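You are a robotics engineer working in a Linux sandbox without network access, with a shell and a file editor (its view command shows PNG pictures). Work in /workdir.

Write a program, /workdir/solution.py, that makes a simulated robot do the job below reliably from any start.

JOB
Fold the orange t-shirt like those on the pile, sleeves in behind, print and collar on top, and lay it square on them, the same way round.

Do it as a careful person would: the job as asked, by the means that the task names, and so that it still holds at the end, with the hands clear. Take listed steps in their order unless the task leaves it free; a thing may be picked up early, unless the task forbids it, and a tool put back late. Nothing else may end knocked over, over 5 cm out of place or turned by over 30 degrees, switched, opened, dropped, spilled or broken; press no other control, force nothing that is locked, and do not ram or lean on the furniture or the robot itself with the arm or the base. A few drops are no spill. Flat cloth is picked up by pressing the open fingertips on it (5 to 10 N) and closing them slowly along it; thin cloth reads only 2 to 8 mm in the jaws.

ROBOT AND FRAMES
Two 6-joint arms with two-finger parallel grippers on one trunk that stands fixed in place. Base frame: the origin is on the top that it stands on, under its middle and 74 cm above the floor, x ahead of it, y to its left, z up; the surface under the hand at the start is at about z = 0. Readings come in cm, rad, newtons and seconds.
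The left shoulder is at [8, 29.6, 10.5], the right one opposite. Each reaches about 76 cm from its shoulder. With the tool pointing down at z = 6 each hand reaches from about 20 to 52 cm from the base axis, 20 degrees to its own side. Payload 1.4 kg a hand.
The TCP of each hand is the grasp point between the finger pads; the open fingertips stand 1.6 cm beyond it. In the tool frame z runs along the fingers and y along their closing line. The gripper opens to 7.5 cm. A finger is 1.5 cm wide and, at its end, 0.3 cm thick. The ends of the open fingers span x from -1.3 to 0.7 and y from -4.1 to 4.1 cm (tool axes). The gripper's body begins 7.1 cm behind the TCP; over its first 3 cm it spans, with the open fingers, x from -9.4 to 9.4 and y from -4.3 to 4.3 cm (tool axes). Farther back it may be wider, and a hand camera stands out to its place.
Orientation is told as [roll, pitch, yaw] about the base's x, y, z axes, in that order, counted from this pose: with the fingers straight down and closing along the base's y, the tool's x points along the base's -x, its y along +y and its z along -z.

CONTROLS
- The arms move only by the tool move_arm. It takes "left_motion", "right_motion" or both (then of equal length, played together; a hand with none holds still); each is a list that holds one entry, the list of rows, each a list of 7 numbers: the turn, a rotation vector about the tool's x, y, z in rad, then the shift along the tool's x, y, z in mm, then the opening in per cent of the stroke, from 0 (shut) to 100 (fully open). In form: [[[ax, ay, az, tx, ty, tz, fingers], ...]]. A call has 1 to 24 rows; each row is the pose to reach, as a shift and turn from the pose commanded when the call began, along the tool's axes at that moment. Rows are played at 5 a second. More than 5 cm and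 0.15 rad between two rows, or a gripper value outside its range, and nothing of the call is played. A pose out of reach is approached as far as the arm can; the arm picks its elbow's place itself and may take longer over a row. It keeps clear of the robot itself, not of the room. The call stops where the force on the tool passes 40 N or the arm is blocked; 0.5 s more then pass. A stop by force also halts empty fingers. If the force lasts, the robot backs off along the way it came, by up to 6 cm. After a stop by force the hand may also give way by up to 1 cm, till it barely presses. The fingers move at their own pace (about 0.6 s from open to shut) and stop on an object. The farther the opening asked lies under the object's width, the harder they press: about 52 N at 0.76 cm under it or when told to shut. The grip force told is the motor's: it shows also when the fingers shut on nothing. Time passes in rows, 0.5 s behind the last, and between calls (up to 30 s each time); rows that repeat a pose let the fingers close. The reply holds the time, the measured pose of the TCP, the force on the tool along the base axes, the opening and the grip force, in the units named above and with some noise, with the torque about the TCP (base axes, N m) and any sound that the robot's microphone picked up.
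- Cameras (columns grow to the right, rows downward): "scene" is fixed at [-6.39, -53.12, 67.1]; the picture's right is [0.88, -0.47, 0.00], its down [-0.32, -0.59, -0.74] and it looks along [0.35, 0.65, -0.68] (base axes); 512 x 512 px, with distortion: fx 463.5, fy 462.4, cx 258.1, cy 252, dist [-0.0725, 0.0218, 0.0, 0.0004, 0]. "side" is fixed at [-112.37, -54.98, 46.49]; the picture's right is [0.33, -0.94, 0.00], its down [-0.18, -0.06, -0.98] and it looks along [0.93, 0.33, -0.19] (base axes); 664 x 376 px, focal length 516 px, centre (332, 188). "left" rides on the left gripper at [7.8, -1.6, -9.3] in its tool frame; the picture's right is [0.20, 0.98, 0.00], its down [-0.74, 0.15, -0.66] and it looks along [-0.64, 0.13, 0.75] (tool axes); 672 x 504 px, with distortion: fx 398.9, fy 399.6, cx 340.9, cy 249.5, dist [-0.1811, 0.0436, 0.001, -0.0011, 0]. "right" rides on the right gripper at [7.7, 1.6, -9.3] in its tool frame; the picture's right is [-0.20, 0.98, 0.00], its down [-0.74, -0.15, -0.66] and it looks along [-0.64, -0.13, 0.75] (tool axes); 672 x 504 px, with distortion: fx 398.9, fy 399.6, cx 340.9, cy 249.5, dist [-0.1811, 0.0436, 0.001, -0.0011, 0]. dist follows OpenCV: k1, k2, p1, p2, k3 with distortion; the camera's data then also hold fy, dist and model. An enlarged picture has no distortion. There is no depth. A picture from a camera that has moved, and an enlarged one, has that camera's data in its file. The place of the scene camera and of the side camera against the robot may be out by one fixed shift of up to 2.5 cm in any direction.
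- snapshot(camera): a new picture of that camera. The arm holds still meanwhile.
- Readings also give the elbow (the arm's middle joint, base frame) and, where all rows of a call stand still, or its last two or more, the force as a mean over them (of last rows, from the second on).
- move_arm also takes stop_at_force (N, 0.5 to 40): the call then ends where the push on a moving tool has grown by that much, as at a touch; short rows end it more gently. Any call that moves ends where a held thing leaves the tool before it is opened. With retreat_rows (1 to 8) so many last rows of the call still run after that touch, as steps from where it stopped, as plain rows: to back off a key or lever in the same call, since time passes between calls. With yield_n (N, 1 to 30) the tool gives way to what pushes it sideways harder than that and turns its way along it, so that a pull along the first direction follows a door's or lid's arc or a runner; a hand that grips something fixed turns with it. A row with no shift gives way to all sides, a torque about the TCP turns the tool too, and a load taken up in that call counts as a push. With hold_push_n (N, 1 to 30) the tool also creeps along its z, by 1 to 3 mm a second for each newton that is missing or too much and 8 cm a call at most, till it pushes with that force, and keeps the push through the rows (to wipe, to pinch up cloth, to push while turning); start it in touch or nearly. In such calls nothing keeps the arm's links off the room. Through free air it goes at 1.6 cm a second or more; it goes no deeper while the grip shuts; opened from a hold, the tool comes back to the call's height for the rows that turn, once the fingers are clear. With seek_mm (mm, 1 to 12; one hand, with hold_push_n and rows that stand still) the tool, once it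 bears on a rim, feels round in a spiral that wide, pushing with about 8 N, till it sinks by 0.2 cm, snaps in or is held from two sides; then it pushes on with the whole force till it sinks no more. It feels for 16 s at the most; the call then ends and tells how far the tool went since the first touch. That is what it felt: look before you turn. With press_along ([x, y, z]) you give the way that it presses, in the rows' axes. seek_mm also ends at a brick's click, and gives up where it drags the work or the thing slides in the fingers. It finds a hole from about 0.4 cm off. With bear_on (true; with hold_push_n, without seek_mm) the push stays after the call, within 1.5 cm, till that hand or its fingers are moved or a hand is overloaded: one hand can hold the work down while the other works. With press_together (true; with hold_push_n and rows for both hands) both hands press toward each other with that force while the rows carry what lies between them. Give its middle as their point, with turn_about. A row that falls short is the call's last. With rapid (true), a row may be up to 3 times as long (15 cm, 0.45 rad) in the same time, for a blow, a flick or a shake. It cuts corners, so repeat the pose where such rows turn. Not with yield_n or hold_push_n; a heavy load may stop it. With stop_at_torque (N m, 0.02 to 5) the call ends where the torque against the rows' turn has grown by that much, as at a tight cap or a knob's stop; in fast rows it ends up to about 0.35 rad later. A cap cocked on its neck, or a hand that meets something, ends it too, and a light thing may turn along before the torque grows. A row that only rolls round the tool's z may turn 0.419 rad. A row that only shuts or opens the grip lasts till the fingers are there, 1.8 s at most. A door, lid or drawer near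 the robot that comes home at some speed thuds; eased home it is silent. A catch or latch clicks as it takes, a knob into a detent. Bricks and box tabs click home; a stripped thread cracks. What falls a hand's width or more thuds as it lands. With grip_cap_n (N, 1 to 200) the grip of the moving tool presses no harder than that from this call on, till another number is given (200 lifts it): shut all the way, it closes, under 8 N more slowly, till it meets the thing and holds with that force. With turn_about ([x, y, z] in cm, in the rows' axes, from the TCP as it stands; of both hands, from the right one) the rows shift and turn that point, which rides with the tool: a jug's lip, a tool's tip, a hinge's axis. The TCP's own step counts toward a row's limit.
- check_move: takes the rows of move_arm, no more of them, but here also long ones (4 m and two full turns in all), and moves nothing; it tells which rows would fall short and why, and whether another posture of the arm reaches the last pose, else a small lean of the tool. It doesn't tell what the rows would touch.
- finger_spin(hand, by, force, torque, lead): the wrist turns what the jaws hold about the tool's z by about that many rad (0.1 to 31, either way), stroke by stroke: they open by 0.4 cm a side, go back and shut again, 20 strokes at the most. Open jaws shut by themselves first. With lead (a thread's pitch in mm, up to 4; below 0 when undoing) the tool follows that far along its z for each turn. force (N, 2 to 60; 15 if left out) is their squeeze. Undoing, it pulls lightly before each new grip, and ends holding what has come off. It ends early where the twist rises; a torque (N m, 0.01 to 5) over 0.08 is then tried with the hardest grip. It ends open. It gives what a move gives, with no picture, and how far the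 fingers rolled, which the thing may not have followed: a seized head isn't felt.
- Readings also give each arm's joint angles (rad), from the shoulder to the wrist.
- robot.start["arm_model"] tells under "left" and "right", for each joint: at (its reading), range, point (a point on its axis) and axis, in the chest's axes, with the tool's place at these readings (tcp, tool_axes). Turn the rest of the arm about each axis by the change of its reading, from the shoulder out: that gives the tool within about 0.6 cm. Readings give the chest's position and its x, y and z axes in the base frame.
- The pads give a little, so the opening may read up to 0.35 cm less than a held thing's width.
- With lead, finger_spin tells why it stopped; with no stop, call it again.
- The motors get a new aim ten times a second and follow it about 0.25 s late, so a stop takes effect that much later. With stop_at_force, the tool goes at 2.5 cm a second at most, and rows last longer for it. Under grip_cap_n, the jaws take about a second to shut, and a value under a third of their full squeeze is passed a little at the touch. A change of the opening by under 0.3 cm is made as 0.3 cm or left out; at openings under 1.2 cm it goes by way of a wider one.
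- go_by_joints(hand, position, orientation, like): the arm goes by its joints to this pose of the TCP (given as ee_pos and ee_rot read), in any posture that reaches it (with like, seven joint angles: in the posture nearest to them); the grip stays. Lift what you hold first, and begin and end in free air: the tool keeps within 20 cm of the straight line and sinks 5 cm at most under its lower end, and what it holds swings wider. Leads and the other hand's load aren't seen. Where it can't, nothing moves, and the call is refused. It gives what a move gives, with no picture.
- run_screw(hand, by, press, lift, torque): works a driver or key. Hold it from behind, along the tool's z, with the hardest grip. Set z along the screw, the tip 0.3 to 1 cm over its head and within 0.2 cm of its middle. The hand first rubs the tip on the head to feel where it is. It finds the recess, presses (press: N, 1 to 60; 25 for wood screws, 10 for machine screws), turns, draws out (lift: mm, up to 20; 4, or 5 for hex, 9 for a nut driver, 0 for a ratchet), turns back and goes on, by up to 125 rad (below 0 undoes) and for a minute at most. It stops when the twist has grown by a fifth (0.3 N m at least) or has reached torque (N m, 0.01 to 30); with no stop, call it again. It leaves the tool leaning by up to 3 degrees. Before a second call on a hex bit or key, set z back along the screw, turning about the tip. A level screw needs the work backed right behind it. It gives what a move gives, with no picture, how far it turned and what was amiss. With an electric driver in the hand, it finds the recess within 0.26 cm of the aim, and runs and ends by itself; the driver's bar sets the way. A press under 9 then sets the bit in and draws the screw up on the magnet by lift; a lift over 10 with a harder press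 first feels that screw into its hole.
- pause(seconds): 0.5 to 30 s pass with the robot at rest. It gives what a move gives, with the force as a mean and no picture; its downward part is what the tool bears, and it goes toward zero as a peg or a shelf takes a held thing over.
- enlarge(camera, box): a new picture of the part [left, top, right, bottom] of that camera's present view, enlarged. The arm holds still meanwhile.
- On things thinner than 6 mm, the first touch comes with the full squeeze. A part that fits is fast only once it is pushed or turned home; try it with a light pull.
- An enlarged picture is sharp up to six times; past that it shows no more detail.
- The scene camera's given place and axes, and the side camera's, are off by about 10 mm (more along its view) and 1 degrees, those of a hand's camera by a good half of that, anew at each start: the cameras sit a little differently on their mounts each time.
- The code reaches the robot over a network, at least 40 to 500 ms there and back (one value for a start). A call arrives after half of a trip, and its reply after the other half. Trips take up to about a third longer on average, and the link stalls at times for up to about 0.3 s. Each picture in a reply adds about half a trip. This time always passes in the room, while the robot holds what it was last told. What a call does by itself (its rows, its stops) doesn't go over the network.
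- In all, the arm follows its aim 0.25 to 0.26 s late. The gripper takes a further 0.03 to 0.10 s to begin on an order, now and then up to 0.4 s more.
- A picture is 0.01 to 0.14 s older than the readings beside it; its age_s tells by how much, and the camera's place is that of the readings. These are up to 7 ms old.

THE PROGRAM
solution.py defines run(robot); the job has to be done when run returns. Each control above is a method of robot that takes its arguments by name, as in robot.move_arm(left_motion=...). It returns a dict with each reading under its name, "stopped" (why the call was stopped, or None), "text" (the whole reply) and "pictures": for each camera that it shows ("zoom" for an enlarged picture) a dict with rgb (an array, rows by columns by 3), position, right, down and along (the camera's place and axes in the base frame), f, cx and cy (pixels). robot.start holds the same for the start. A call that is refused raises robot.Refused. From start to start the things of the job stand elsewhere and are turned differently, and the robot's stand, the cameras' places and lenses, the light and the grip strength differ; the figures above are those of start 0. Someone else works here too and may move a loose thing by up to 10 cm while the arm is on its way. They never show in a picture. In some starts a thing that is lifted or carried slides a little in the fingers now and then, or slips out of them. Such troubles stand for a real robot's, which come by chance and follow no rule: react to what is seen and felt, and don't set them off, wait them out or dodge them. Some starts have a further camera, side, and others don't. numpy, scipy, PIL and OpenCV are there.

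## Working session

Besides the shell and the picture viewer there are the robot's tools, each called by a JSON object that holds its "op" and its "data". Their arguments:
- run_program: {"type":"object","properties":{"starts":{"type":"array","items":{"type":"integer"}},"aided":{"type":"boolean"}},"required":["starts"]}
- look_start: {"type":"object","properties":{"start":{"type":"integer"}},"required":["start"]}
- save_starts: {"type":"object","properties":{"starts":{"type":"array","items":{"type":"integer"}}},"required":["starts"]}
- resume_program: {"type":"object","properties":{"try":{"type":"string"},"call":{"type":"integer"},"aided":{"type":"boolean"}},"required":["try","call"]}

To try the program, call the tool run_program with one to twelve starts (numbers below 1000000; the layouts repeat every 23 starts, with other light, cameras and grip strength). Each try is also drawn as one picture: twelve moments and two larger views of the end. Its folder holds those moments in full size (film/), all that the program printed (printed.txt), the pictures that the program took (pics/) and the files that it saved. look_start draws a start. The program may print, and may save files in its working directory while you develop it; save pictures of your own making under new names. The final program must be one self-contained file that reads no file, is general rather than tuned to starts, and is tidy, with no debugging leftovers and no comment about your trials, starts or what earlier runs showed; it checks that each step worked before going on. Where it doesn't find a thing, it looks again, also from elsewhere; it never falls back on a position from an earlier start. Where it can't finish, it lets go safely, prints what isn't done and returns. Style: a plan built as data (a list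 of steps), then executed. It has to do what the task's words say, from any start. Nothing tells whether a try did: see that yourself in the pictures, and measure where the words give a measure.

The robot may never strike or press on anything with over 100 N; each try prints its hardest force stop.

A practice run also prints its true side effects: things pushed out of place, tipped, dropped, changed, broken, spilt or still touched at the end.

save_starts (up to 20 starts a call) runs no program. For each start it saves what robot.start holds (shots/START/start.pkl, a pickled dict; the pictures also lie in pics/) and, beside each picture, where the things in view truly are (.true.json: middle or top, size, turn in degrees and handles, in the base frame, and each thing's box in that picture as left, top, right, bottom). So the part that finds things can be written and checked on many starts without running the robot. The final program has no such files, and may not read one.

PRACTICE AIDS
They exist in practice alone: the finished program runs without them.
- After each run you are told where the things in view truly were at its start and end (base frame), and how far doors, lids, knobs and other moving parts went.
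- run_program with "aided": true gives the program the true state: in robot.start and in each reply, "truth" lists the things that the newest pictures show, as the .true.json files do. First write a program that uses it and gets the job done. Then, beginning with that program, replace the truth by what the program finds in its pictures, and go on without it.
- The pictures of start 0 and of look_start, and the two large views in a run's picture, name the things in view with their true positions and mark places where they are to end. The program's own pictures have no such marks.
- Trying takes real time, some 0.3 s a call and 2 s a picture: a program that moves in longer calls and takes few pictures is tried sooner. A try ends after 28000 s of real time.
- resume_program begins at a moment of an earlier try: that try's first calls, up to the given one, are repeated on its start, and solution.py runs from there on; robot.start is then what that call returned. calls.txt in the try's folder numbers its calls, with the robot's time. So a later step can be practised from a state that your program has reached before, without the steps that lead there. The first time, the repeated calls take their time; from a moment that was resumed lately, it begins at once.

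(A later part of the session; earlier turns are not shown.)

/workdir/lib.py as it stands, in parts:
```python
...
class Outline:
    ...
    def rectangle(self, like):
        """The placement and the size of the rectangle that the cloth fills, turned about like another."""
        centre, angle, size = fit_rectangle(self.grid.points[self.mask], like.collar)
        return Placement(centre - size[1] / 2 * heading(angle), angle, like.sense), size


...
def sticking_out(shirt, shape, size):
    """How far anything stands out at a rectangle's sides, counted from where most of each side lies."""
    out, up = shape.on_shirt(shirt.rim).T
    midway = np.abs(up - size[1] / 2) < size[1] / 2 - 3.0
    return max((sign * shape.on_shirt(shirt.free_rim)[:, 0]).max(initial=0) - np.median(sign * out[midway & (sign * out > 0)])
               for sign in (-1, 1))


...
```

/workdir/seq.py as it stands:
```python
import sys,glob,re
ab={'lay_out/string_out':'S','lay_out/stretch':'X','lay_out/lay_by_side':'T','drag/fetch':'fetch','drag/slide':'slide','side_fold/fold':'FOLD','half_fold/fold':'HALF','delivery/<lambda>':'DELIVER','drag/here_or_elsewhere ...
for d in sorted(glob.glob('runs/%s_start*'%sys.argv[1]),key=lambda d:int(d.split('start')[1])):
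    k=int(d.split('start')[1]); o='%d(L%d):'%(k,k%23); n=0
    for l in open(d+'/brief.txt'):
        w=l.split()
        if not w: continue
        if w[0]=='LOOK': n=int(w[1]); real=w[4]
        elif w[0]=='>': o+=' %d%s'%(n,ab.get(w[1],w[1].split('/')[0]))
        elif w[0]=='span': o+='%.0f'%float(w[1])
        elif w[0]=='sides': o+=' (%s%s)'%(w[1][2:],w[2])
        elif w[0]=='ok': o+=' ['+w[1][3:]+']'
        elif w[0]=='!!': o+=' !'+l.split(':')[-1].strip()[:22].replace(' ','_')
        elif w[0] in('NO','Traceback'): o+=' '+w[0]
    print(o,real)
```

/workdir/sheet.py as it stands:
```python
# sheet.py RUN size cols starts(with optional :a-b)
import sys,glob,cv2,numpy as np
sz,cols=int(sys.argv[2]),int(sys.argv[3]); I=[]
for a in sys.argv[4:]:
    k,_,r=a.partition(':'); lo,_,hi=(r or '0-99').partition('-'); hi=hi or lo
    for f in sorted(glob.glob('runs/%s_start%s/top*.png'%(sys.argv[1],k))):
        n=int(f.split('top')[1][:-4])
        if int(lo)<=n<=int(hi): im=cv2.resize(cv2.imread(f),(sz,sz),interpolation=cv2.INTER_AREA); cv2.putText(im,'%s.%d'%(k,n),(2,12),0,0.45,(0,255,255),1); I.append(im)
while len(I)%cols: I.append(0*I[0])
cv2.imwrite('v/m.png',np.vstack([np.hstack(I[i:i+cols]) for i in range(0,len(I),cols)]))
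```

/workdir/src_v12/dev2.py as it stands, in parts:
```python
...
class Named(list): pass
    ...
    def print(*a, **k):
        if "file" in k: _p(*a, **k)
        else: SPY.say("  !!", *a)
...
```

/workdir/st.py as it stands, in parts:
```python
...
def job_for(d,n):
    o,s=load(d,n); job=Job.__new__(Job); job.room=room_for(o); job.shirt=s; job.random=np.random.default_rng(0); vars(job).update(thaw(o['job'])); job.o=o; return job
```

```bash
cd /workdir && python seq.py 045 2>&1 | cut -c1-900; for s in 506 507 508 509 510 511 512 513 514 515 516 517; do echo $s $(grep -c "^LOOK" runs/045_start$s/brief.txt) $(grep "^LOOK" runs/045_start$s/brief.txt | tail -1) $(tail -1 runs/045_start$s/brief.txt); done
```

```text
506(L0): 0S 1S 2X50 3X51 (59n0) 4T45 (83n0) 5T42 (91n0) 6T42 [half_open] 7FOLD [strip] 8slide [strip] 9slide [strip] 10HALF [packet] 11slide [packet] 12delivery [stacked] 13drag [stacked] 14drag [square] !!!_The_shirt_is_folded real=2511
507(L1): 0S 1S 2X45 (64n0) 3T44 4X50 (60n0) 5T46 6S 7S 8X52 (63n0) 9T43 (59n0) 10X52 (79n0) 11T !a_pinch_took_too_littl39 (74n0) 12T44 13X54 14X51 15S 16S 17X47 (73n0) 18T42 (66n0) 19T44 (84n0) 20T42 (89n0) 21T42 (74n0) 22X50 23X !a_pinch_took_too_littl45 24X54 (87n0) 25T !a_pinch_took_too_littl42 (82n0) 26T45 (81n0) 27T42 (87n0) 28T42 (84n0) 29T41 [half_open] 30FOLD [strip] 31slide [strip] 32HALF 34S 35S 36X53 37X54 (76n0) 38T45 (70n0) 39T42 40X51 41X49 42S 43S 44X51 45X44 46X45 47X52 48S 49S 50X50 51X51 52X53 (84n0) 53T42 (87n0) 54T42 (92n0) 55T42 [half_open] 56FOLD [strip] 57slide [strip] 58HALF [packet] 59slide [packet] 60delivery [stacked] 61drag [stacked] 62drag [stacked] 63drag [stacked] 65drag 68S 69S real=7610
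508(L2): 0S 1S 2X44 (62n0) 3T46 (64n0) 4X49 5S 6S 7X53 8X53 9X54 10X55 11S 12S 13X49 (76n0) 14T40 (94n0) 15T42 [half_open] 16FOLD [strip] 17slide [strip] 18HALF 20S 21S 22X52 23X54 (89n0) 24T45 (94n0) 25T42 (91n0) 26T42 [half_open] 27FOLD [strip] 28slide [strip] 29HALF 31S 32S 33X46 (86n0) 34T42 (93n0) 35T41 [half_open] 36FOLD [strip] 37slide [strip] 38HALF [packet] 39delivery [stacked] 40drag [stacked] 41drag [square] !!!_The_shirt_is_folded real=5157
509(L3): 0S 1S 2X52 (86n0) 3fetch (88n0) 4T !a_pose_was_out_of_reac26 5X42 (85n0) 6T41 7S 8S 9X46 (79n0) 10fetch (87n0) 11T42 (82n0) 12T41 (91n0) 13T41 (88n0) 14T41 [half_open] 15FOLD [strip] 16slide [strip] 17HALF !a_pose_was_out_of_reac [strip] 18HALF !a_pose_was_out_of_reac [strip] 19HALF NO (68n0) 19S 20S 21X52 (71n0) 22T42 23X49 24X45 25X54 26S 27S 28X53 29X49 (61n0) 30X34 31X44 32S 33S 34X46 35X !a_pinch_took_too_littl49 36X !a_pinch_took_too_littl48 37X 37X 37X 37X 37S 37S 37S 38S 39X53 40X52 41X54 (85n0) 42T42 (69n0) 43T41 (85n0) 44T42 (88n0) 45T42 [half_open] 46FOLD [strip] 47slide [strip] 48slide [strip] 49HALF !a_pose_was_out_of_reac [strip] 50HALF 52S 53S 54X49 55X48 (60n0) 56T46 (59n0) 57X37 58X53 (75n0) 59T47 (91n0) 60fetch (89n0) 61T42 (90n0) 62T41 [half_open] 63FOLD [strip] real=7635
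510(L4): 0S 1S 2X50 (81n0) 3T42 (92n0) 4T42 (84n0) 5T42 (90n0) 6T41 [half_open] 7FOLD [strip] 8slide [strip] 9HALF [packet] 10delivery [stacked] 11drag [square] !!!_The_shirt_is_folded real=2034
511(L5): 0S 1S 2X44 3X !a_pinch_took_too_littl38 4X51 5X36 6X55 7S 8S 9X52 10X54 (66n0) 11T45 (91n0) 12T41 (93n0) 13T42 [half_open] 14FOLD [strip] 15slide [strip] 16slide [strip] 17HALF [packet] 18slide [packet] 19delivery [stacked] 20drag [stacked] 21drag [stacked] 22drag [square] !!!_The_shirt_is_folded real=3215
512(L6): 0S 1S 2X46 (87n0) 3T42 [half_open] 4FOLD [strip] 5slide [strip] 6HALF [packet] 7slide [packet] 8delivery [stacked] 9drag [stacked] 10drag [square] !!!_The_shirt_is_folded real=1681
513(L7): 0S 1S 2X44 3X52 (62n0) 4T46 (76n0) 5T42 (72n0) 6T41 (79n0) 7T41 (85n0) 8T40 (75n0) 9X51 (66n0) 10T46 (61n0) 11X53 (63n0) 12T45 13S 14S 15X52 16X52 17X54 (84n0) 18T46 (84n0) 19T43 (89n0) 20T42 [half_open] 21FOLD [strip] 22slide [strip] 23HALF [packet] 24slide [packet] 25delivery !a_pinch_took_too_littl [packet] 26delivery [stacked] [square] !!!_The_shirt_is_folded real=3722
514(L8): 0S 1S 2X50 3X50 4X52 (69n0) 5T46 6X50 (61n0) 7T43 (61n0) 8S 9S 10X46 11X55 (88n0) 12S (68n0) 13T42 14X51 15X !a_pinch_took_too_littl38 16X42 (64n0) 17T42 (71n0) 18T44 (83n0) 19T42 (88n0) 20T41 [half_open] 21FOLD [strip] 22slide [strip] 23HALF 25S 26S 27X48 28X52 (67n0) 29T42 (89n0) 30T42 (93n0) 31T41 [half_open] 32FOLD [strip] 33slide [strip] 34HALF !a_pinch_took_too_littl [strip] 35HALF 37S 38S 39X !a_pinch_took_too_littl42 40X48 41X44 (61n0) 42T44 (60n0) 43X53 44X53 45S 46S 47X45 48X46 49X48 50X49 51S 52S 53X47 54X42 (61n0) 55T46 (74n0) 56T42 (92n0) 57T42 [half_open] 58FOLD [strip] 59slide [strip] 60HALF [packet] 61delivery [stacked] 62drag [square] !!!_The_shirt_is_folded real=7284
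515(L9): 0S 1S 2X !a_pinch_took_too_littl43 3X46 4X !a_pinch_took_too_littl34 5X53 6X49 7X51 (70n0) 8T42 (83n0) 9T41 (71n0) 10T42 (78n0) 11T41 (77n0) 12T39 (71n0) 13S 14S 15X45 16X52 17X49 18X50 19S 20S 21X48 (75n0) 22T42 (93n0) 23T42 [half_open] 24FOLD [strip] 25slide [strip] 26HALF 28S 29S 30X47 31X54 (86n0) 32T45 (93n0) 33T42 (89n0) 34T42 [half_open] 35FOLD [strip] 36slide [strip] 37HALF [packet] 38slide [packet] 39delivery [stacked] 40drag [stacked] 41drag [stacked] 42drag [square] !!!_The_shirt_is_folded real=5342
516(L10): 0S 1S 2X45 (88n0) 3T44 (91n0) 4T44 (93n0) 5T43 [half_open] 6FOLD [strip] 7slide [strip] 8HALF !a_pinch_took_too_littl [strip] 9HALF [packet] 10slide 12S 13S 14X !a_pinch_took_too_littl40 15X44 16X52 17X54 (79n0) 18T !a_pinch_took_too_littl38 (79n0) 19T45 (91n0) 20T42 [half_open] 21FOLD [strip] 22slide [strip] 23HALF [packet] 24delivery [stacked] 25drag [square] !!!_The_shirt_is_folded real=3617
517(L11): 0S 1S 2X45 3X41 4X53 5X47 (85n0) 6T42 (91n0) 7T42 [half_open] 8FOLD [strip] 9slide [strip] 10slide [strip] 11HALF [packet] 12slide 14S 15S 16X46 17X53 18X44 19X54 20S 21S 22X !a_pinch_took_too_littl37 23X38 (69n0) 24T45 (78n0) 25T45 (63n0) 26X54 (67n0) 27T !a_pose_was_out_of_reac39 (73n0) 28fetch (75n0) 29T44 (67n0) 30T42 (72n0) 31X51 (71n0) 32T45 33X51 34S 35S 36X47 37X52 38X45 39X52 40S 41S 42X52 43X55 (82n0) 44T !a_pose_was_out_of_reac39 (84n0) 45T45 (79n0) 46T42 (92n0) 47T42 [half_open] 48FOLD [strip] 49slide [strip] 50HALF [packet] NO 51S 52S 53X46 (64n0) 54T40 real=7710
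506 16 LOOK 15 @343 t=602 real=2511 cpu=49 area 502 print 66 views 3 !! The shirt is folded and lies square on the pile.
507 71 LOOK 70 @1328 t=2214 real=7610 cpu=212 area 668 print 1 views 4 ENOUGH
508 43 LOOK 42 @744 t=1205 real=5157 cpu=123 area 481 print 60 views 3 !! The shirt is folded and lies square on the pile.
509 65 LOOK 64 @1151 t=2132 real=7635 cpu=217 area 882 print 0 views 2 ENOUGH
510 13 LOOK 12 @287 t=503 real=2034 cpu=43 area 465 print 54 views 3 !! The shirt is folded and lies square on the pile.
511 24 LOOK 23 @511 t=798 real=3215 cpu=91 area 456 print 48 views 3 !! The shirt is folded and lies square on the pile.
512 12 LOOK 11 @272 t=406 real=1681 cpu=41 area 484 print 52 views 3 !! The shirt is folded and lies square on the pile.
513 28 LOOK 27 @581 t=919 real=3722 cpu=91 area 488 print 79 views 3 !! The shirt is folded and lies square on the pile.
514 64 LOOK 63 @1231 t=2056 real=7284 cpu=193 area 473 print 62 views 3 !! The shirt is folded and lies square on the pile.
515 44 LOOK 43 @819 t=1391 real=5342 cpu=126 area 470 print 40 views 3 !! The shirt is folded and lies square on the pile.
516 28 LOOK 27 @563 t=910 real=3617 cpu=91 area 505 print 67 views 3 !! The shirt is folded and lies square on the pile.
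517 56 LOOK 55 @1770 t=2594 real=7710 cpu=280 area 1183 print 0 views 6 ENOUGH
```

```bash
cd /workdir && rm -f v/m.png && python sheet.py 045 400 5 506:15-15 508:42-42 510:12-12 511:23-23 512:11-11 513:27-27 514:63-63 515:43-43 516:27-27; for s in 506 508 510 511 512 513 514 515 516; do echo $s; grep "seen corners\|stack \| pile \[" runs/045_start$s/brief.txt | tail -2 | cut -c1-150; done
```

```text
506
   stack 0.5 [-0.1 -0.3 -0.   0.4] [22.3 22.8] 0.0
   seen corners [12.4 -9.8] [ -9.8 -11.5] [-11.6  11.2] [10.6 12.9] marks [ 2.3 -2.3] [ 0.1 11.1]
508
   stack 0.9 [-0.3  0.7  0.1  0.4] [21.  22.7] 0.3
   seen corners [ 12.1 -10. ] [ -8.7 -12.7] [-11.6   9.7] [ 9.2 12.5] marks [-0.3 -2.8] [-1.9 10.8]
510
   stack 1.0 [-0.1  0.2 -0.  -0. ] [21.5 22.2] 0.0
   seen corners [11.2 -9.4] [-10.2 -11. ] [-11.9  11.1] [ 9.6 12.7] marks [-1.1 -2.5] [-1.1 11.4]
511
   stack 0.6 [-0.1 -0.2  0.2 -0. ] [20.9 21.3] 0.0
   seen corners [11.3 -9.2] [ -9.5 -10.4] [-10.7  10.9] [10.2 12. ] marks [ 1.6 -3.6] [ 0.9 10. ]
512
   stack 0.7 [ 0.1 -0.4 -0.2  0.2] [21.4 21.6] 0.0
   seen corners [ 10.  -10.7] [-11.2  -8. ] [-8.4 13.4] [12.8 10.7] marks [-0.1 -3.5] [2.  9.9]
513
   stack 0.8 [ 0.  -0.1 -0.1 -0. ] [21.3 22.7] 0.9
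   seen corners [  9.3 -11. ] [-12. -10.] [-10.9  12.7] [10.3 11.7] marks [-1.8 -1.9] [-1.2 12.1]
514
   stack 1.3 [-0.  -0.9  0.  -0. ] [20.9 22.9] 0.0
   seen corners [  7.2 -10.6] [-13.7 -10. ] [-13.   12.9] [ 7.9 12.2] marks [-1.5 -1.4] [-1.5 12.4]
515
   stack 0.9 [-0.3  0.3  0.3  1. ] [19.9 22.2] 3.9
   seen corners [ 10.7 -10.2] [ -9.2 -10.5] [-9.6 11.7] [10.4 12. ] marks [ 3.5 -4.6] [1.7 8.3]
516
   seen corners [10.9 -9.7] [-11.  -10.4] [-11.7  12. ] [10.1 12.8] marks [-1.2 -2. ] [-0.4 11.5]
   stack 5.7 [-0.4  0.  -0.2 -0.8] [22.  22.9] 0.0
```

View /workdir/v/m.png

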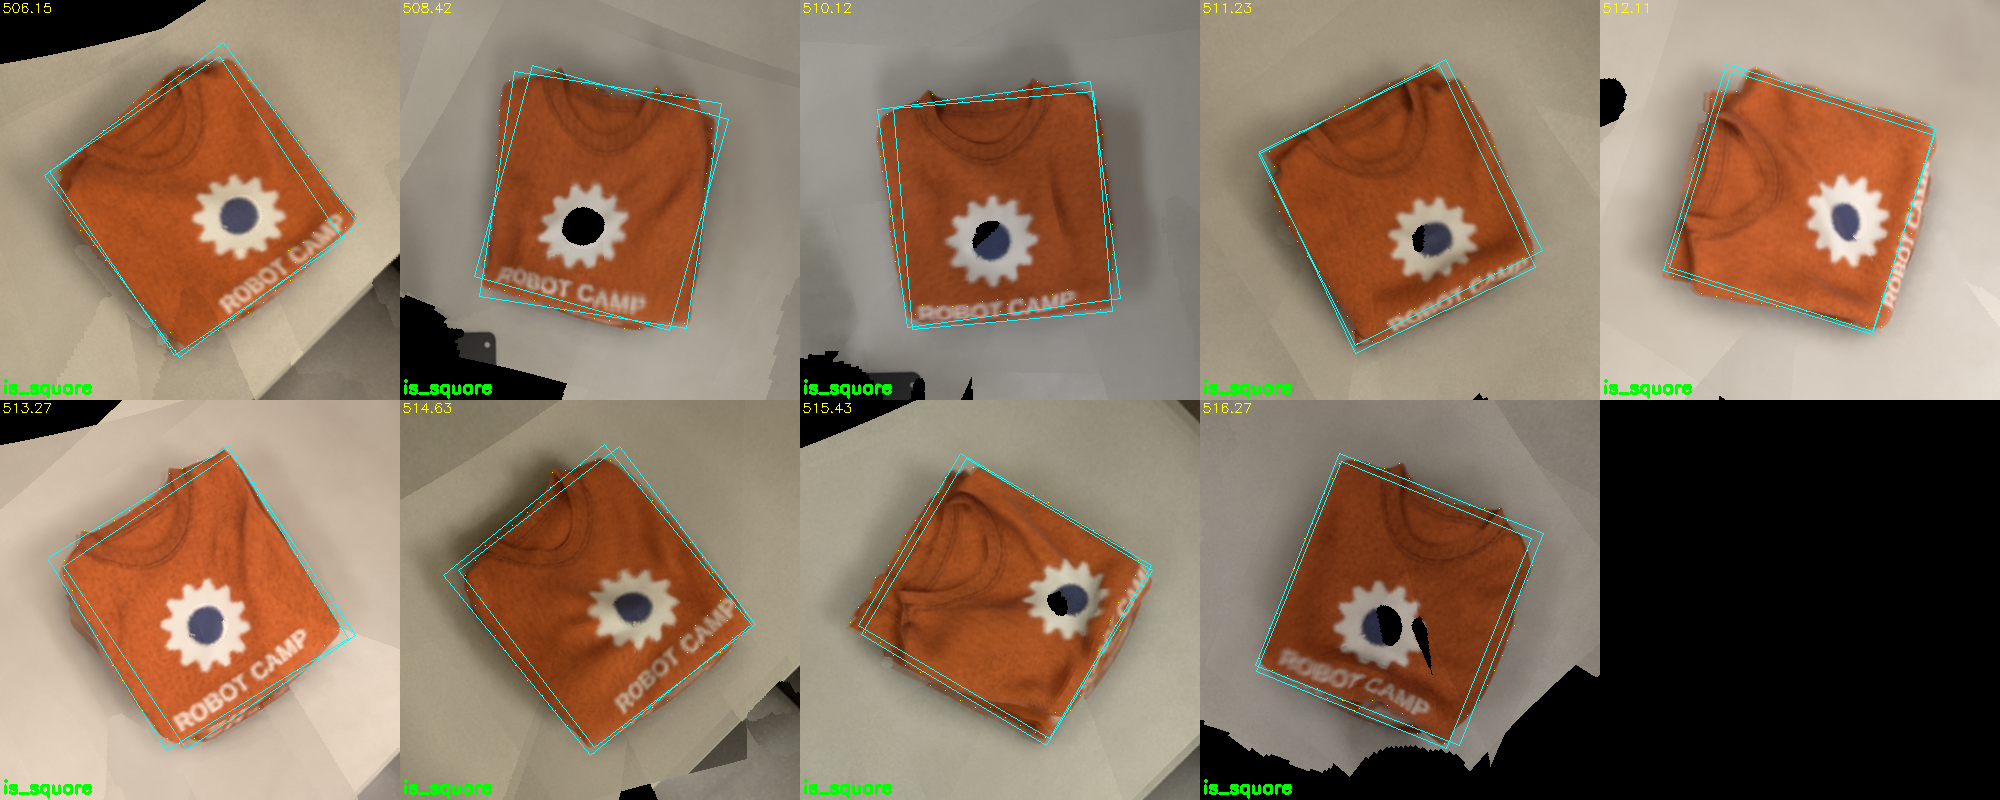

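```bash
cd /workdir && grep -h "out of reach" runs/045_start5{09,17}/brief.txt | grep "^#" | cut -c1-520; echo; grep -n "pile \[" runs/045_start517/brief.txt | cut -c1-120; echo; sed -n '/^LOOK 49 /,/^LOOK 52 /p' runs/045_start517/brief.txt | cut -c1-200; sed -n '/^LOOK 59 /,/^LOOK 69 /p' runs/045_start507/brief.txt | cut -c1-200
```

```text
#157 work move real=722 t=248.5 L12(39.7,1.4,14.8) e(4.7,-26.9,-28.1) F(-1.9,0.8,-2.9) w0.38 R12(3.3,9.8,13.8) e(-7.3,18.4,-28.9) F(-0.8,0.2,-2.7) w0.32  right hand out of reach, approached as far as the arm can: row 4 (row 4: the arm would meet the robot's body; short by 2.4 cm and 0.07 rad)
#375 work move real=2437 t=672.6 L4(6.6,-10.2,0.5) e(0.0,-1.9,1.9) F(-0.9,1.0,5.8) w4.03 R4(20.5,-23.6,0.3) e(-0.4,0.2,0.9) F(-0.9,-1.7,10.0) w3.99  left hand out of reach, approached as far as the arm can: row 4 (row 4: the arm would meet the robot's body; short by 1.4 cm and 0.052 rad)
#389 work move real=2501 t=692.7 L4(6.4,-10.7,0.7) e(-0.2,-2.3,2.2) F(-0.6,0.1,4.2) w4.03 R4(20.2,-22.8,0.3) e(-0.5,0.3,0.9) F(0.8,1.6,9.4) w4.03  left hand out of reach, approached as far as the arm can: row 4 (row 4: the arm would meet the robot's body; short by 2.2 cm and 0.087 rad)
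#921 work move real=6147 t=1697.5 L4(16.9,17.9,0.4) e(-0.2,-0.7,1.1) F(0.0,-1.3,11.7) w3.95 R4(9.2,3.4,0.4) e(-0.1,1.0,1.2) F(-1.1,2.2,7.4) w3.99  right hand out of reach, approached as far as the arm can: row 4 (row 4: the arm would meet the robot's body; short by 0.6 cm and 0.017 rad)
#1057 work move real=4738 t=1482.2 L4(0.5,10.9,0.6) e(-0.8,-1.6,1.2) F(-0.6,0.3,8.3) w3.96 R4(37.0,-2.6,0.3) e(0.2,0.4,1.3) F(4.3,4.0,11.9) w3.98  left hand out of reach, approached as far as the arm can: row 4 (row 4: the arm would meet the robot's body; short by 1.3 cm and 0.052 rad)
#1514 work move real=6416 t=2183.9 L4(1.1,10.8,0.5) e(-0.4,-1.5,1.1) F(0.4,0.7,8.6) w3.96 R4(36.8,-4.0,0.3) e(0.3,0.5,1.3) F(-0.4,-2.8,9.1) w3.96  left hand out of reach, approached as far as the arm can: row 4 (row 4: the arm would meet the robot's body; short by 0.9 cm and 0.035 rad)

2:   pile [ 45.4 -26.2] -60.0 [20.1 22.2] 4.0 true
130:   pile [ 55.1 -24.6] -100.0 [19.9 23. ] 4.0 true
136:   pile [ 55.3 -24.4] -102.5 [19.9 23.7] 4.0 true
147:   pile [ 55.4 -24.6] -102.5 [19.9 23.7] 4.0 true
157:   pile [ 55.2 -24.5] -103.0 [20.  23.6] 4.0 true
161:   pile [ 55.1 -24.6] -104.0 [20.1 24.3] 4.0 true
239:   pile [ 55.1 -24.5] -101.0 [19.9 23.8] 4.0 true
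243:   pile [ 55.4 -24.6] -100.0 [20.1 23.6] 4.0 true
248:   pile [ 55.3 -24.6] -103.0 [19.9 23.4] 4.0 true

LOOK 49 @1616 t=2349 real=6914 cpu=248 area 934 print 0 views 6
   ok is_strip [23.1 -4.2] -93 [20.4 46.7]
   packet [20.4 46.7] fill 0.98 beyond 4.9
  > drag/here_or_elsewhere [23.1 -4.2] -92 1 [54.4  6.5] -146 1 cost 2.0 after 26 R[32.2 -8.7] L[14.  -7.8]
   turn/miss/lean -54/16/4 -54/-23/24
   widths 0.4 0.2
LOOK 50 @1633 t=2386 real=7027 cpu=258 area 895 print 0 views 4
   packet [19.5 46.5] fill 0.99 beyond 1.3
   ok is_strip [54.8  5.6] -140 [19.5 46.5]
  > half_fold/fold [54.8  5.6] -140 1 46.459727984979885 cost 2.9 after 1 R[ 22.9 -29.1] L[ 14.8 -17.2]
   turn/miss/lean -25/3/28 88/38/32
   widths 0.22 0.28
LOOK 51 @1650 t=2412 real=7163 cpu=260 area 480 print 77 views 2
   packet [21.2 23.3] fill 0.97 beyond 1.8 [0.9 9.1] [ 0.4 23.2] crease 0.2
   ok is_packet [38.2 -6.7] 36 [21.2 23.3]
   NO MOVE after 45
  > lay_out/string_out [ 29.8 -32.3] 0 1 cost 0.7 after 4 L[34.4  2. ]
   widths 0.72
LOOK 52 @1685 t=2470 real=7332 cpu=268 area 463 print 0 views 2
LOOK 59 @1114 t=1845 real=6568 cpu=175 area 444 print 75 views 2
   packet [19.6 22.7] fill 1.00 beyond 1.3 [-0.5  7.9] [-0.  21.6] crease 1.2
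   ok is_packet [46.  12.3] 322 [19.6 22.7]
  > drag/here_or_elsewhere [46.  12.3] 321 -1 [30.3 17.5] 336 -1 cost 1.5 after 11 R[42.   5.8] L[51.6 18. ]
   turn/miss/lean 15/-1/28 15/6/8
   widths 0.61 0.31
LOOK 60 @1138 t=1894 real=6701 cpu=188 area 419 print 55 views 2
   pile [-19.7 -19.7] -108.5 [20.4 22. ] 4.0 true
   packet [19.5 21.5] fill 1.00 beyond 1.8 [-0.9  5.9] [ 0.6 19.2] crease 0.3
   ok is_packet [30.7 17.2] 337 [19.5 21.5]
  > delivery/carry [30.7 17.2] 336 -1 [-27.1 -15. ] -26 -1 4.0 4.8 cost 2.4 after 1 L[50.8 17.6] R[44.3  2.6]
   turn/miss/lean -3/-15/11 -3/7/14
   widths 0.78 0.87
LOOK 61 @1174 t=1960 real=6927 cpu=193 area 454 print 61 views 3
   pile [-19.7 -19.7] -107.5 [20.5 22.1] 4.0 true
   stack 1.0 [ 0.1 -0.1 -0.1  0.4] [19.3 21.3] 1.6
   seen corners [ 8.  -9.7] [-10.9  -5.8] [-6.6 15. ] [12.3 11.1] marks [ 0.6 -2.3] [ 2.2 11.3]
   ok is_stacked [-26.7 -16. ] -29 [19.3 21.3]
  > drag/nudges [-26.7 -16. ] -29 -1 [-29.9 -16.5] -18 -1 4.0 cost 0.1 after 0 R[-23.2 -12.4]
   turn/miss/lean 11/1/5
   widths 0.78
LOOK 62 @1195 t=1994 real=7029 cpu=195 area 410 print 0 views 3
   stack 1.6 [ 0.5 -0.7 -0.5  0.3] [19.5 21.6] 4.4
   seen corners [ 9.3 -9.8] [-10.2  -8.5] [-8.8 13.1] [10.7 11.8] marks [ 0.3 -4. ] [ 0.4 10.7]
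   ok is_stacked [-28.3 -16.5] -21 [19.5 21.6]
  > drag/nudges [-28.3 -16.5] -21 -1 [-30.  -16.5] -16 -1 4.0 cost 0.1 after 0 R[-25.3 -12.5]
   turn/miss/lean 4/0/5
   widths 0.82
LOOK 63 @1215 t=2027 real=7123 cpu=198 area 466 print 54 views 3
   stack 1.1 [ 0.3 -0.9 -0.2  0. ] [18.9 22.9] 7.9
   seen corners [  9.5 -10.1] [ -9.3 -11. ] [-10.4  11.9] [ 8.5 12.8] marks [-0. -5.] [-1.4  9. ]
   ok is_stacked [-29.8 -16.6] -15 [18.9 22.9]
  > drag/nudges [-29.8 -16.6] -14 -1 [-30.7 -16.3] -16 -1 4.0 cost 0.1 after 1 R[-29.8 -21.5]
   turn/miss/lean -2/-0/5
   widths 0.71
LOOK 64 @1236 t=2059 real=7214 cpu=200 area 488 print 51 views 3
   stack 2.7 [ 0.1 -0.5 -0.6  0.2] [19.6 21.8] 6.8
LOOK 65 @1245 t=2068 real=7224 cpu=201 area 470 print 51 views 3
   stack 1.0 [ 0.1 -0.5  0.1 -0.1] [18.9 22.9] 4.9
   seen corners [  9.8 -10.4] [ -9.1 -11.5] [-10.5  11.3] [ 8.4 12.5] marks [ 0.3 -5. ] [-1.5  8.3]
   ok is_stacked [-30.3 -16.8] -14 [18.9 22.9]
  > drag/nudges [-30.3 -16.8] -13 -1 [-30.8 -16.2] -16 -1 4.0 cost 0.1 after 4 R[-30.2 -21.6]
   turn/miss/lean -2/-0/5
   widths 0.68
LOOK 66 @1266 t=2101 real=7312 cpu=204 area 485 print 49 views 3
   stack 2.9 [ 0.2 -0.3 -0.5  0.2] [19.7 21.6] 5.0
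LOOK 67 @1275 t=2113 real=7323 cpu=205 area 477 print 50 views 3
   stack 2.6 [-0.2 -0.5 -0.1 -0.1] [19.5 21.6] 3.8
LOOK 68 @1292 t=2140 real=7349 cpu=207 area 475 print 50 views 3
  > lay_out/string_out [ 27.9 -22.1] -186 -1 cost 0.8 after 0 R[-16.4 -16.4]
   widths 0.22
LOOK 69 @1311 t=2186 real=7522 cpu=210 area 640 print 2 views 4
```

```bash
cd /workdir && rm -f v/m.png && python sheet.py 045 330 6 507:32-33 508:18-19 508:29-30 509:50-51 514:23-24 514:35-36 515:26-27 516:10-11 517:12-13; for s in 507:33 508:19 508:30 509:51 514:24 514:36 515:27 516:10 516:11 517:12 517:13; do echo $s $(sed -n "/^LOOK ${s#*:} /,/^LOOK/p" runs/045_start${s%:*}/brief.txt | grep "  packet" | head -1); done
```

```text
507:33 packet [20.2 22. ] fill 0.85 beyond 0.9 [2.9 7.5] [ 1. 21.5] crease 0.4
508:19 packet [19.4 21.4] fill 0.97 beyond 1.1 [-0.2 6.6] [-2.4 20.3] crease 0.0
508:30 packet [20.4 21.7] fill 0.99 beyond 1.3 [-0.4 6.4] [ 0.3 20.2] crease 0.4
509:51 packet [20.5 22.4] fill 1.00 beyond 1.3 [0.8 8.8] [ 1.5 22.5] crease 0.0
514:24 packet [22.6 22.8] fill 0.99 beyond 0.7 [3.2 6. ] [ 2.3 19.9] crease 2.2
514:36 packet [22.9 21.6] fill 0.98 beyond 1.1 [2.2 6.3] [ 3.3 20.2] crease 1.5
515:27 packet [18.9 22.5] fill 1.00 beyond 0.7 [0.2 7.9] [ 1. 21.8] crease 0.0
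516:10 packet [19.6 22.9] fill 0.97 beyond 0.9 [-0.9 8.5] [ 1. 21.9] crease 0.1
516:11 packet [20. 22.9] fill 1.00 beyond 1.4 [-0.5 8.4] [ 0.5 22.6] crease 0.0
517:12 packet [22.1 21.9] fill 0.99 beyond 1.3 [1.2 6.1] [ 2. 20.] crease 0.0
517:13 packet [21.7 22.5] fill 0.99 beyond 1.1 [1.6 6. ] [ 2.6 20. ] crease 0.0
```

View /workdir/v/m.png

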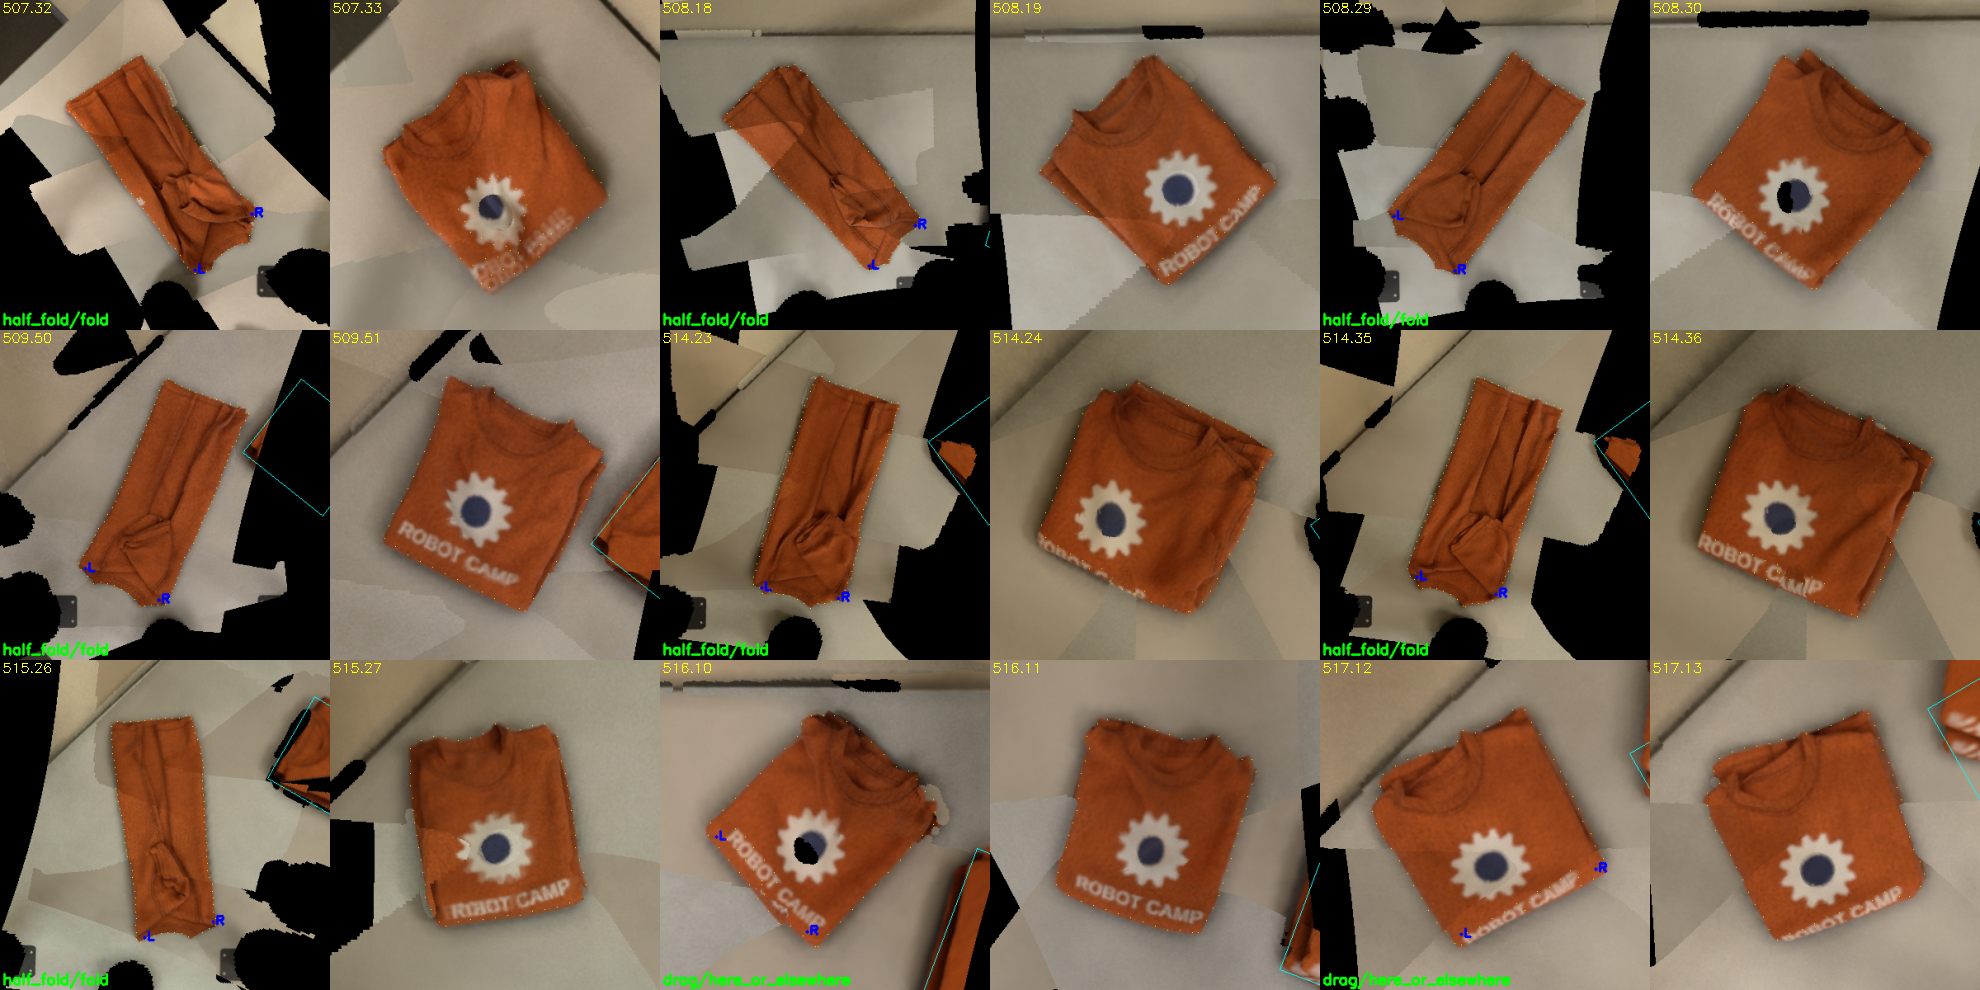

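```bash
cd /workdir && sed -n 112,137p runs/045_start517/brief.txt | cut -c1-170; rm -f v/m.png; python sheet.py 045 330 6 517:24-29 507:59-64; cat st.py; cat > w21.py <<'EOF'
from st import *
for d,n in (('508',30),('509',51),('515',27),('516',11),('516',10),('517',13),('508',19)):
    job=job_for('045_start'+d,n); sh,size=job.shirt.rectangle(job.shape); print(d,size,job.room.pile.size,'%.2f'%sticking_out(job.shirt,sh,size))
EOF
python w21.py
```

```text
   span 45.4
LOOK 26 @997 t=1398 real=4564 cpu=150 area 1387 print 0 views 6
   sides 0.63 n0
  > lay_out/stretch [ 14.1 -11. ] 120 -1 51.0 56.0 cost 6.4 after 0 R[45.1 -5.9] L[ 0.3 16.2]
   widths 0.28 0.24
   span 53.7
LOOK 27 @1051 t=1473 real=4728 cpu=158 area 1037 print 11 views 6
   sides 0.67 n0
  > lay_out/lay_by_side [ 9.6 -2.8] -72 1 (26.0, 36.5) 40.5 49.0 6.0 cost 2.6 after 8 L[ 0.9 11.8] R[36.8 -2.7]
#1057 work move real=4738 t=1482.2 L4(0.5,10.9,0.6) e(-0.8,-1.6,1.2) F(-0.6,0.3,8.3) w3.96 R4(37.0,-2.6,0.3) e(0.2,0.4,1.3) F(4.3,4.0,11.9) w3.98  left hand out of reach,
  !! A move had to be broken off: a pose was out of reach.
   span 38.9
LOOK 28 @1101 t=1531 real=4806 cpu=166 area 1012 print 10 views 6
   sides 0.73 n0
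  > drag/fetch [22.9 -5.7] 0 1 [17.8 -2. ] -3 1 cost 1.5 after 9 L[ 0.3 11. ] R[37.5  1.8]
   turn/miss/lean -4/14/4 -4/-0/0
   widths 0.24 0.22
LOOK 29 @1143 t=1584 real=4898 cpu=173 area 1074 print 11 views 6
   pile [ 55.1 -24.6] -100.0 [19.9 23. ] 4.0 true
   sides 0.75 n0
  > lay_out/lay_by_side [ 14.3 -24.8] -95 1 (26.0, 36.5) 40.5 49.0 6.0 cost 1.4 after 0 L[-4.3 16.3] R[32.3  0.2]
   widths 0.24 0.36
   span 43.9
LOOK 30 @1186 t=1650 real=5064 cpu=180 area 1261 print 0 views 6
   pile [ 55.3 -24.4] -102.5 [19.9 23.7] 4.0 true
   sides 0.67 n0
from lib import *
import pickle,glob,re,os
np.set_printoptions(precision=1, suppress=True, linewidth=200)
def load(d,n):
    o=pickle.load(open('runs/%s/state%02d.pkl'%(d,n),'rb'))
    views=[View.__new__(View) for _ in o['views']]
    for v,x in zip(views,o['views']): vars(v).update(x)
    p=Pile(*o['pile']); h=o['height']
    s=Outline(views,Grid(p.centre,32,0.25),None,h) if h>p.top else Outline(views,Grid((28,0),58,0.25),p,h)
    return o,s
def from_mask(mask,pr,grid):
    s=Outline.__new__(Outline); s.grid=grid; s.mask=mask; s.print=pr; s.print_area=pr.sum()*grid.cell**2; s.height=0.4
    s.area,s.centre=mask.sum()*grid.cell**2,grid.points[mask].mean(0)
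    s.depth=grid.cell*(ndimage.distance_transform_edt(mask)-ndimage.distance_transform_edt(~mask))
    s.outward=-unit(np.stack(np.gradient(ndimage.gaussian_filter(s.depth,0.6/grid.cell)),-1)+1e-9)
    rim=max(cv2.findContours(mask.astype(np.uint8),cv2.RETR_EXTERNAL,cv2.CHAIN_APPROX_NONE)[0],key=len)
    s.rim=s.free_rim=grid.points[rim[:,0,1],rim[:,0,0]]; return s
G=Grid((28,0),58,0.25)
def moves(d):
    out={}; n=None
    for l in open('runs/%s/brief.txt'%d):
        m=re.match(r'LOOK (\d+)',l)
        if m: n=int(m.group(1)); out[n]=dict(name='-',grips={},broke=False,line='')
        if l.startswith('  >'): out[n].update(name=l.split()[1],line=l,grips={h:np.array(list(map(float,p.split()))) for h,p in re.findall(r' ([LR])\[([^\]]*)\]',l)})
        if l.startswith('   PARAM'): out[n]['P']=eval(l[9:])
        if l.startswith('  !!') and n is not None: out[n]['broke']=True
    return out
def states(run):
    f='cache/st_%s.pkl'%run
    if not os.path.exists(f):
        R=[]
        for d in sorted([os.path.basename(d) for d in glob.glob('runs/%s_start*'%run)],key=lambda d:int(d.split('start')[1])):
            M=moves(d)
            for n in M:
                if n and M[n-1]['broke'] and M[n]['broke']: continue
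                if os.path.exists('runs/%s/mask%02d.pkl'%(d,n)):
                    o=pickle.load(open('runs/%s/mask%02d.pkl'%(d,n),'rb'))
                    if o['shape']==G.points.shape[:2]: R.append(dict(o,d=d,n=n,by=M.get(n-1),next=M[n]))
                    continue
                o,s=load(d,n)
                if s.grid.points.shape!=G.points.shape: continue
                R.append(dict(d=d,n=n,mask=np.packbits(s.mask),pr=np.packbits(s.print),truth=o['truth'],by=M.get(n-1),next=M[n]))
        pickle.dump(R,open(f,'wb'))
    return pickle.load(open(f,'rb'))
def outline(r):
    sh=G.points.shape[:2]; u=lambda m:np.unpackbits(m)[:sh[0]*sh[1]].reshape(sh).astype(bool)
    return from_mask(u(r['mask']),u(r['pr']),G)
def room_for(o):
    room=Room(); room.walls,room.edges=o['walls']; room.pile=Pile(*o['pile']); return room
def thaw(x):
    if isinstance(x, tuple) and isinstance(x[0], str) and x[0] in "PF": return (Placement if x[0] == "P" else Form)(*thaw(x[1:]))
    if isinstance(x, dict): return {k: thaw(v) for k, v in x.items()}
    return type(x)(thaw(v) for v in x) if isinstance(x, (list, tuple)) else x
def job_for(d,n):
    o,s=load(d,n); job=Job.__new__(Job); job.room=room_for(o); job.shirt=s; job.random=np.random.default_rng(0); vars(job).update(thaw(o['job'])); job.o=o; return job
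508 [20.4 21.7] [20.6 21.9] 1.34
509 [20.5 22.4] [20.5 22.4] 1.67
515 [18.9 22.5] [20.5 21.7] 0.41
516 [20.  22.9] [20.3 22.6] 1.20
516 [19.6 22.9] [20.4 22.3] 0.92
517 [21.7 22.5] [20.1 22.2] 0.59
508 [19.4 21.4] [20.6 21.9] 0.97
```

View /workdir/v/m.png

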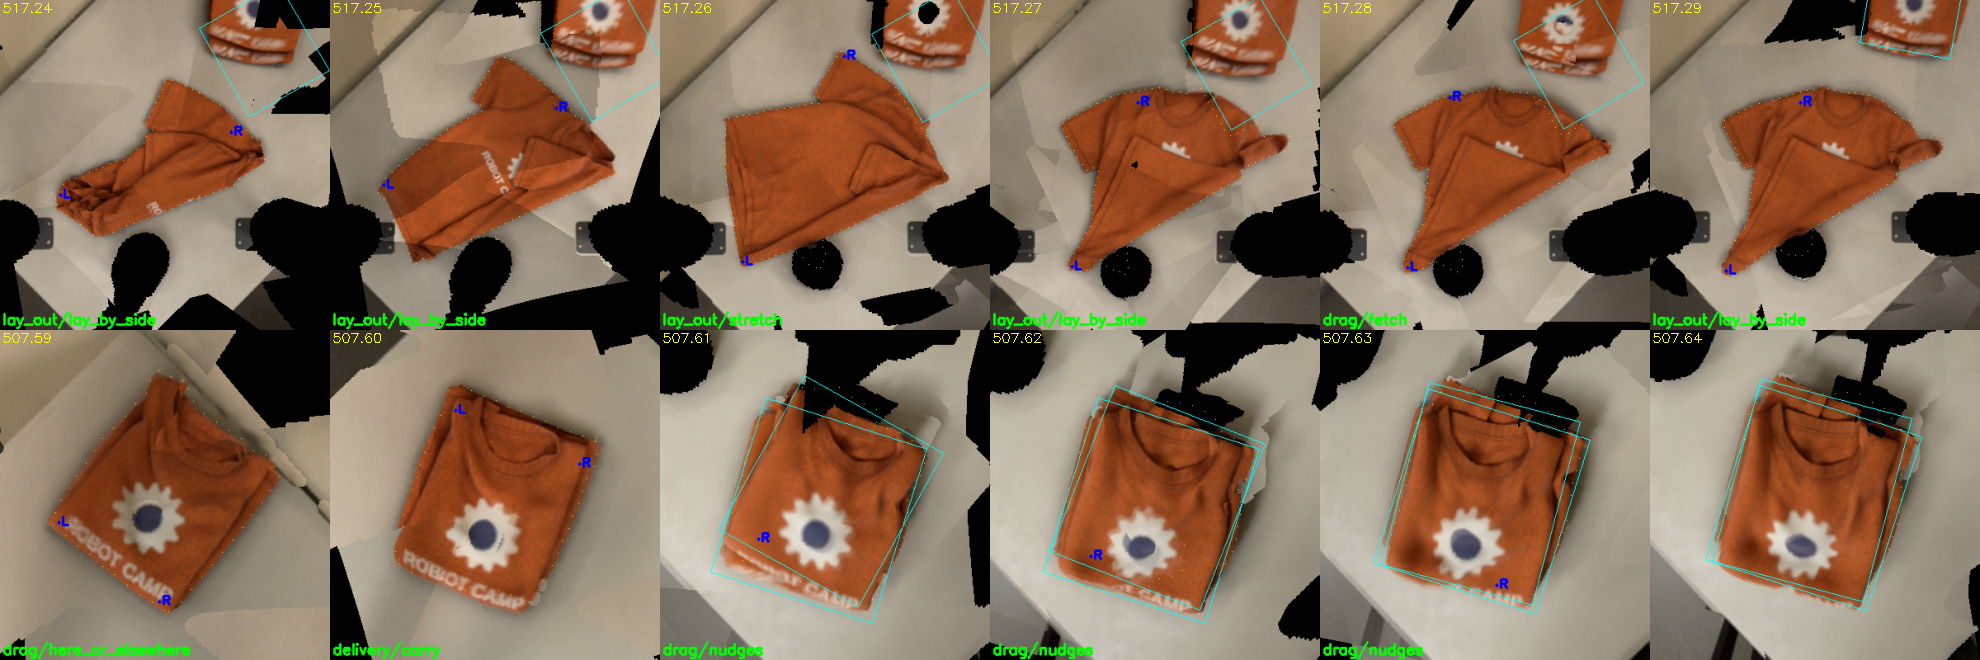

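```bash
cd /workdir && sed -n '/^LOOK 13 /,/^LOOK 24 /p' runs/045_start517/brief.txt | grep -v "widths\|span" | cut -c1-140; rm -f v/m.png; python sheet.py 045 330 6 517:6-7 517:14-23
```

```text
LOOK 13 @414 t=603 real=2014 cpu=69 area 482 print 58 views 2
   packet [21.7 22.5] fill 0.99 beyond 1.1 [1.6 6. ] [ 2.6 20. ] crease 0.0
LOOK 14 @440 t=629 real=2048 cpu=72 area 482 print 58 views 2
   packet [21.7 22.4] fill 0.99 beyond 1.3 [1.5 6. ] [ 2.1 20. ] crease 0.0
  > lay_out/string_out [ 22.7 -41.1] 187 -1 cost 0.6 after 0 R[48.9 -3.9]
LOOK 15 @492 t=697 real=2531 cpu=79 area 411 print 0 views 6
  > lay_out/string_out [ 22.5 -40.8] 7 1 cost 0.7 after 0 R[ 14.2 -15.9]
LOOK 16 @544 t=762 real=2768 cpu=86 area 683 print 0 views 6
  > lay_out/stretch [ 13.6 -10.4] 119 -1 48.793694980859534 56.0 cost 1.4 after 0 R[ 24.  -41.8] L[ 8.  -0.7]
LOOK 17 @589 t=820 real=2957 cpu=93 area 1140 print 0 views 4
  > lay_out/stretch [ 14.1 -11.4] 120 -1 51.0 56.0 cost 1.1 after 0 R[ 25.1 -31.8] L[23.  15.8]
LOOK 18 @643 t=895 real=3150 cpu=100 area 1061 print 0 views 6
  > lay_out/stretch [12.5 -9.1] 116 -1 45.16189037507687 56.0 cost 1.7 after 2 R[37.8 -7.2] L[ 2.1 11.8]
LOOK 19 @696 t=973 real=3341 cpu=108 area 1300 print 75 views 6
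  > lay_out/stretch [ 13.8 -11.4] 120 -1 51.0 56.0 cost 1.0 after 0 R[ 22.5 -28.2] L[28.3 21.1]
LOOK 20 @742 t=1036 real=3537 cpu=115 area 929 print 59 views 4
  > lay_out/string_out [23.8 31.9] 0 -1 cost 2.2 after 0 L[ 1.7 11.7]
LOOK 21 @781 t=1093 real=3705 cpu=120 area 613 print 26 views 2
  > lay_out/string_out [ 22.5 -40.2] -171 -1 cost 0.3 after 0 R[ 30.1 -15.1]
LOOK 22 @821 t=1152 real=3891 cpu=124 area 491 print 0 views 4
  > lay_out/stretch [13.5 -9.5] 118 -1 44.876305949785014 56.0 cost 0.7 after 0 R[ 21.5 -39.8] L[17.8  0.1]
  !! A move had to be broken off: a pinch took too little cloth.
LOOK 23 @862 t=1207 real=4031 cpu=130 area 481 print 0 views 4
  > lay_out/stretch [12.8 -8.2] 117 -1 43.159836902059254 56.0 cost 1.0 after 2 R[ 21.  -38.8] L[12.6 -1.4]
LOOK 24 @906 t=1273 real=4225 cpu=136 area 751 print 0 views 4
```

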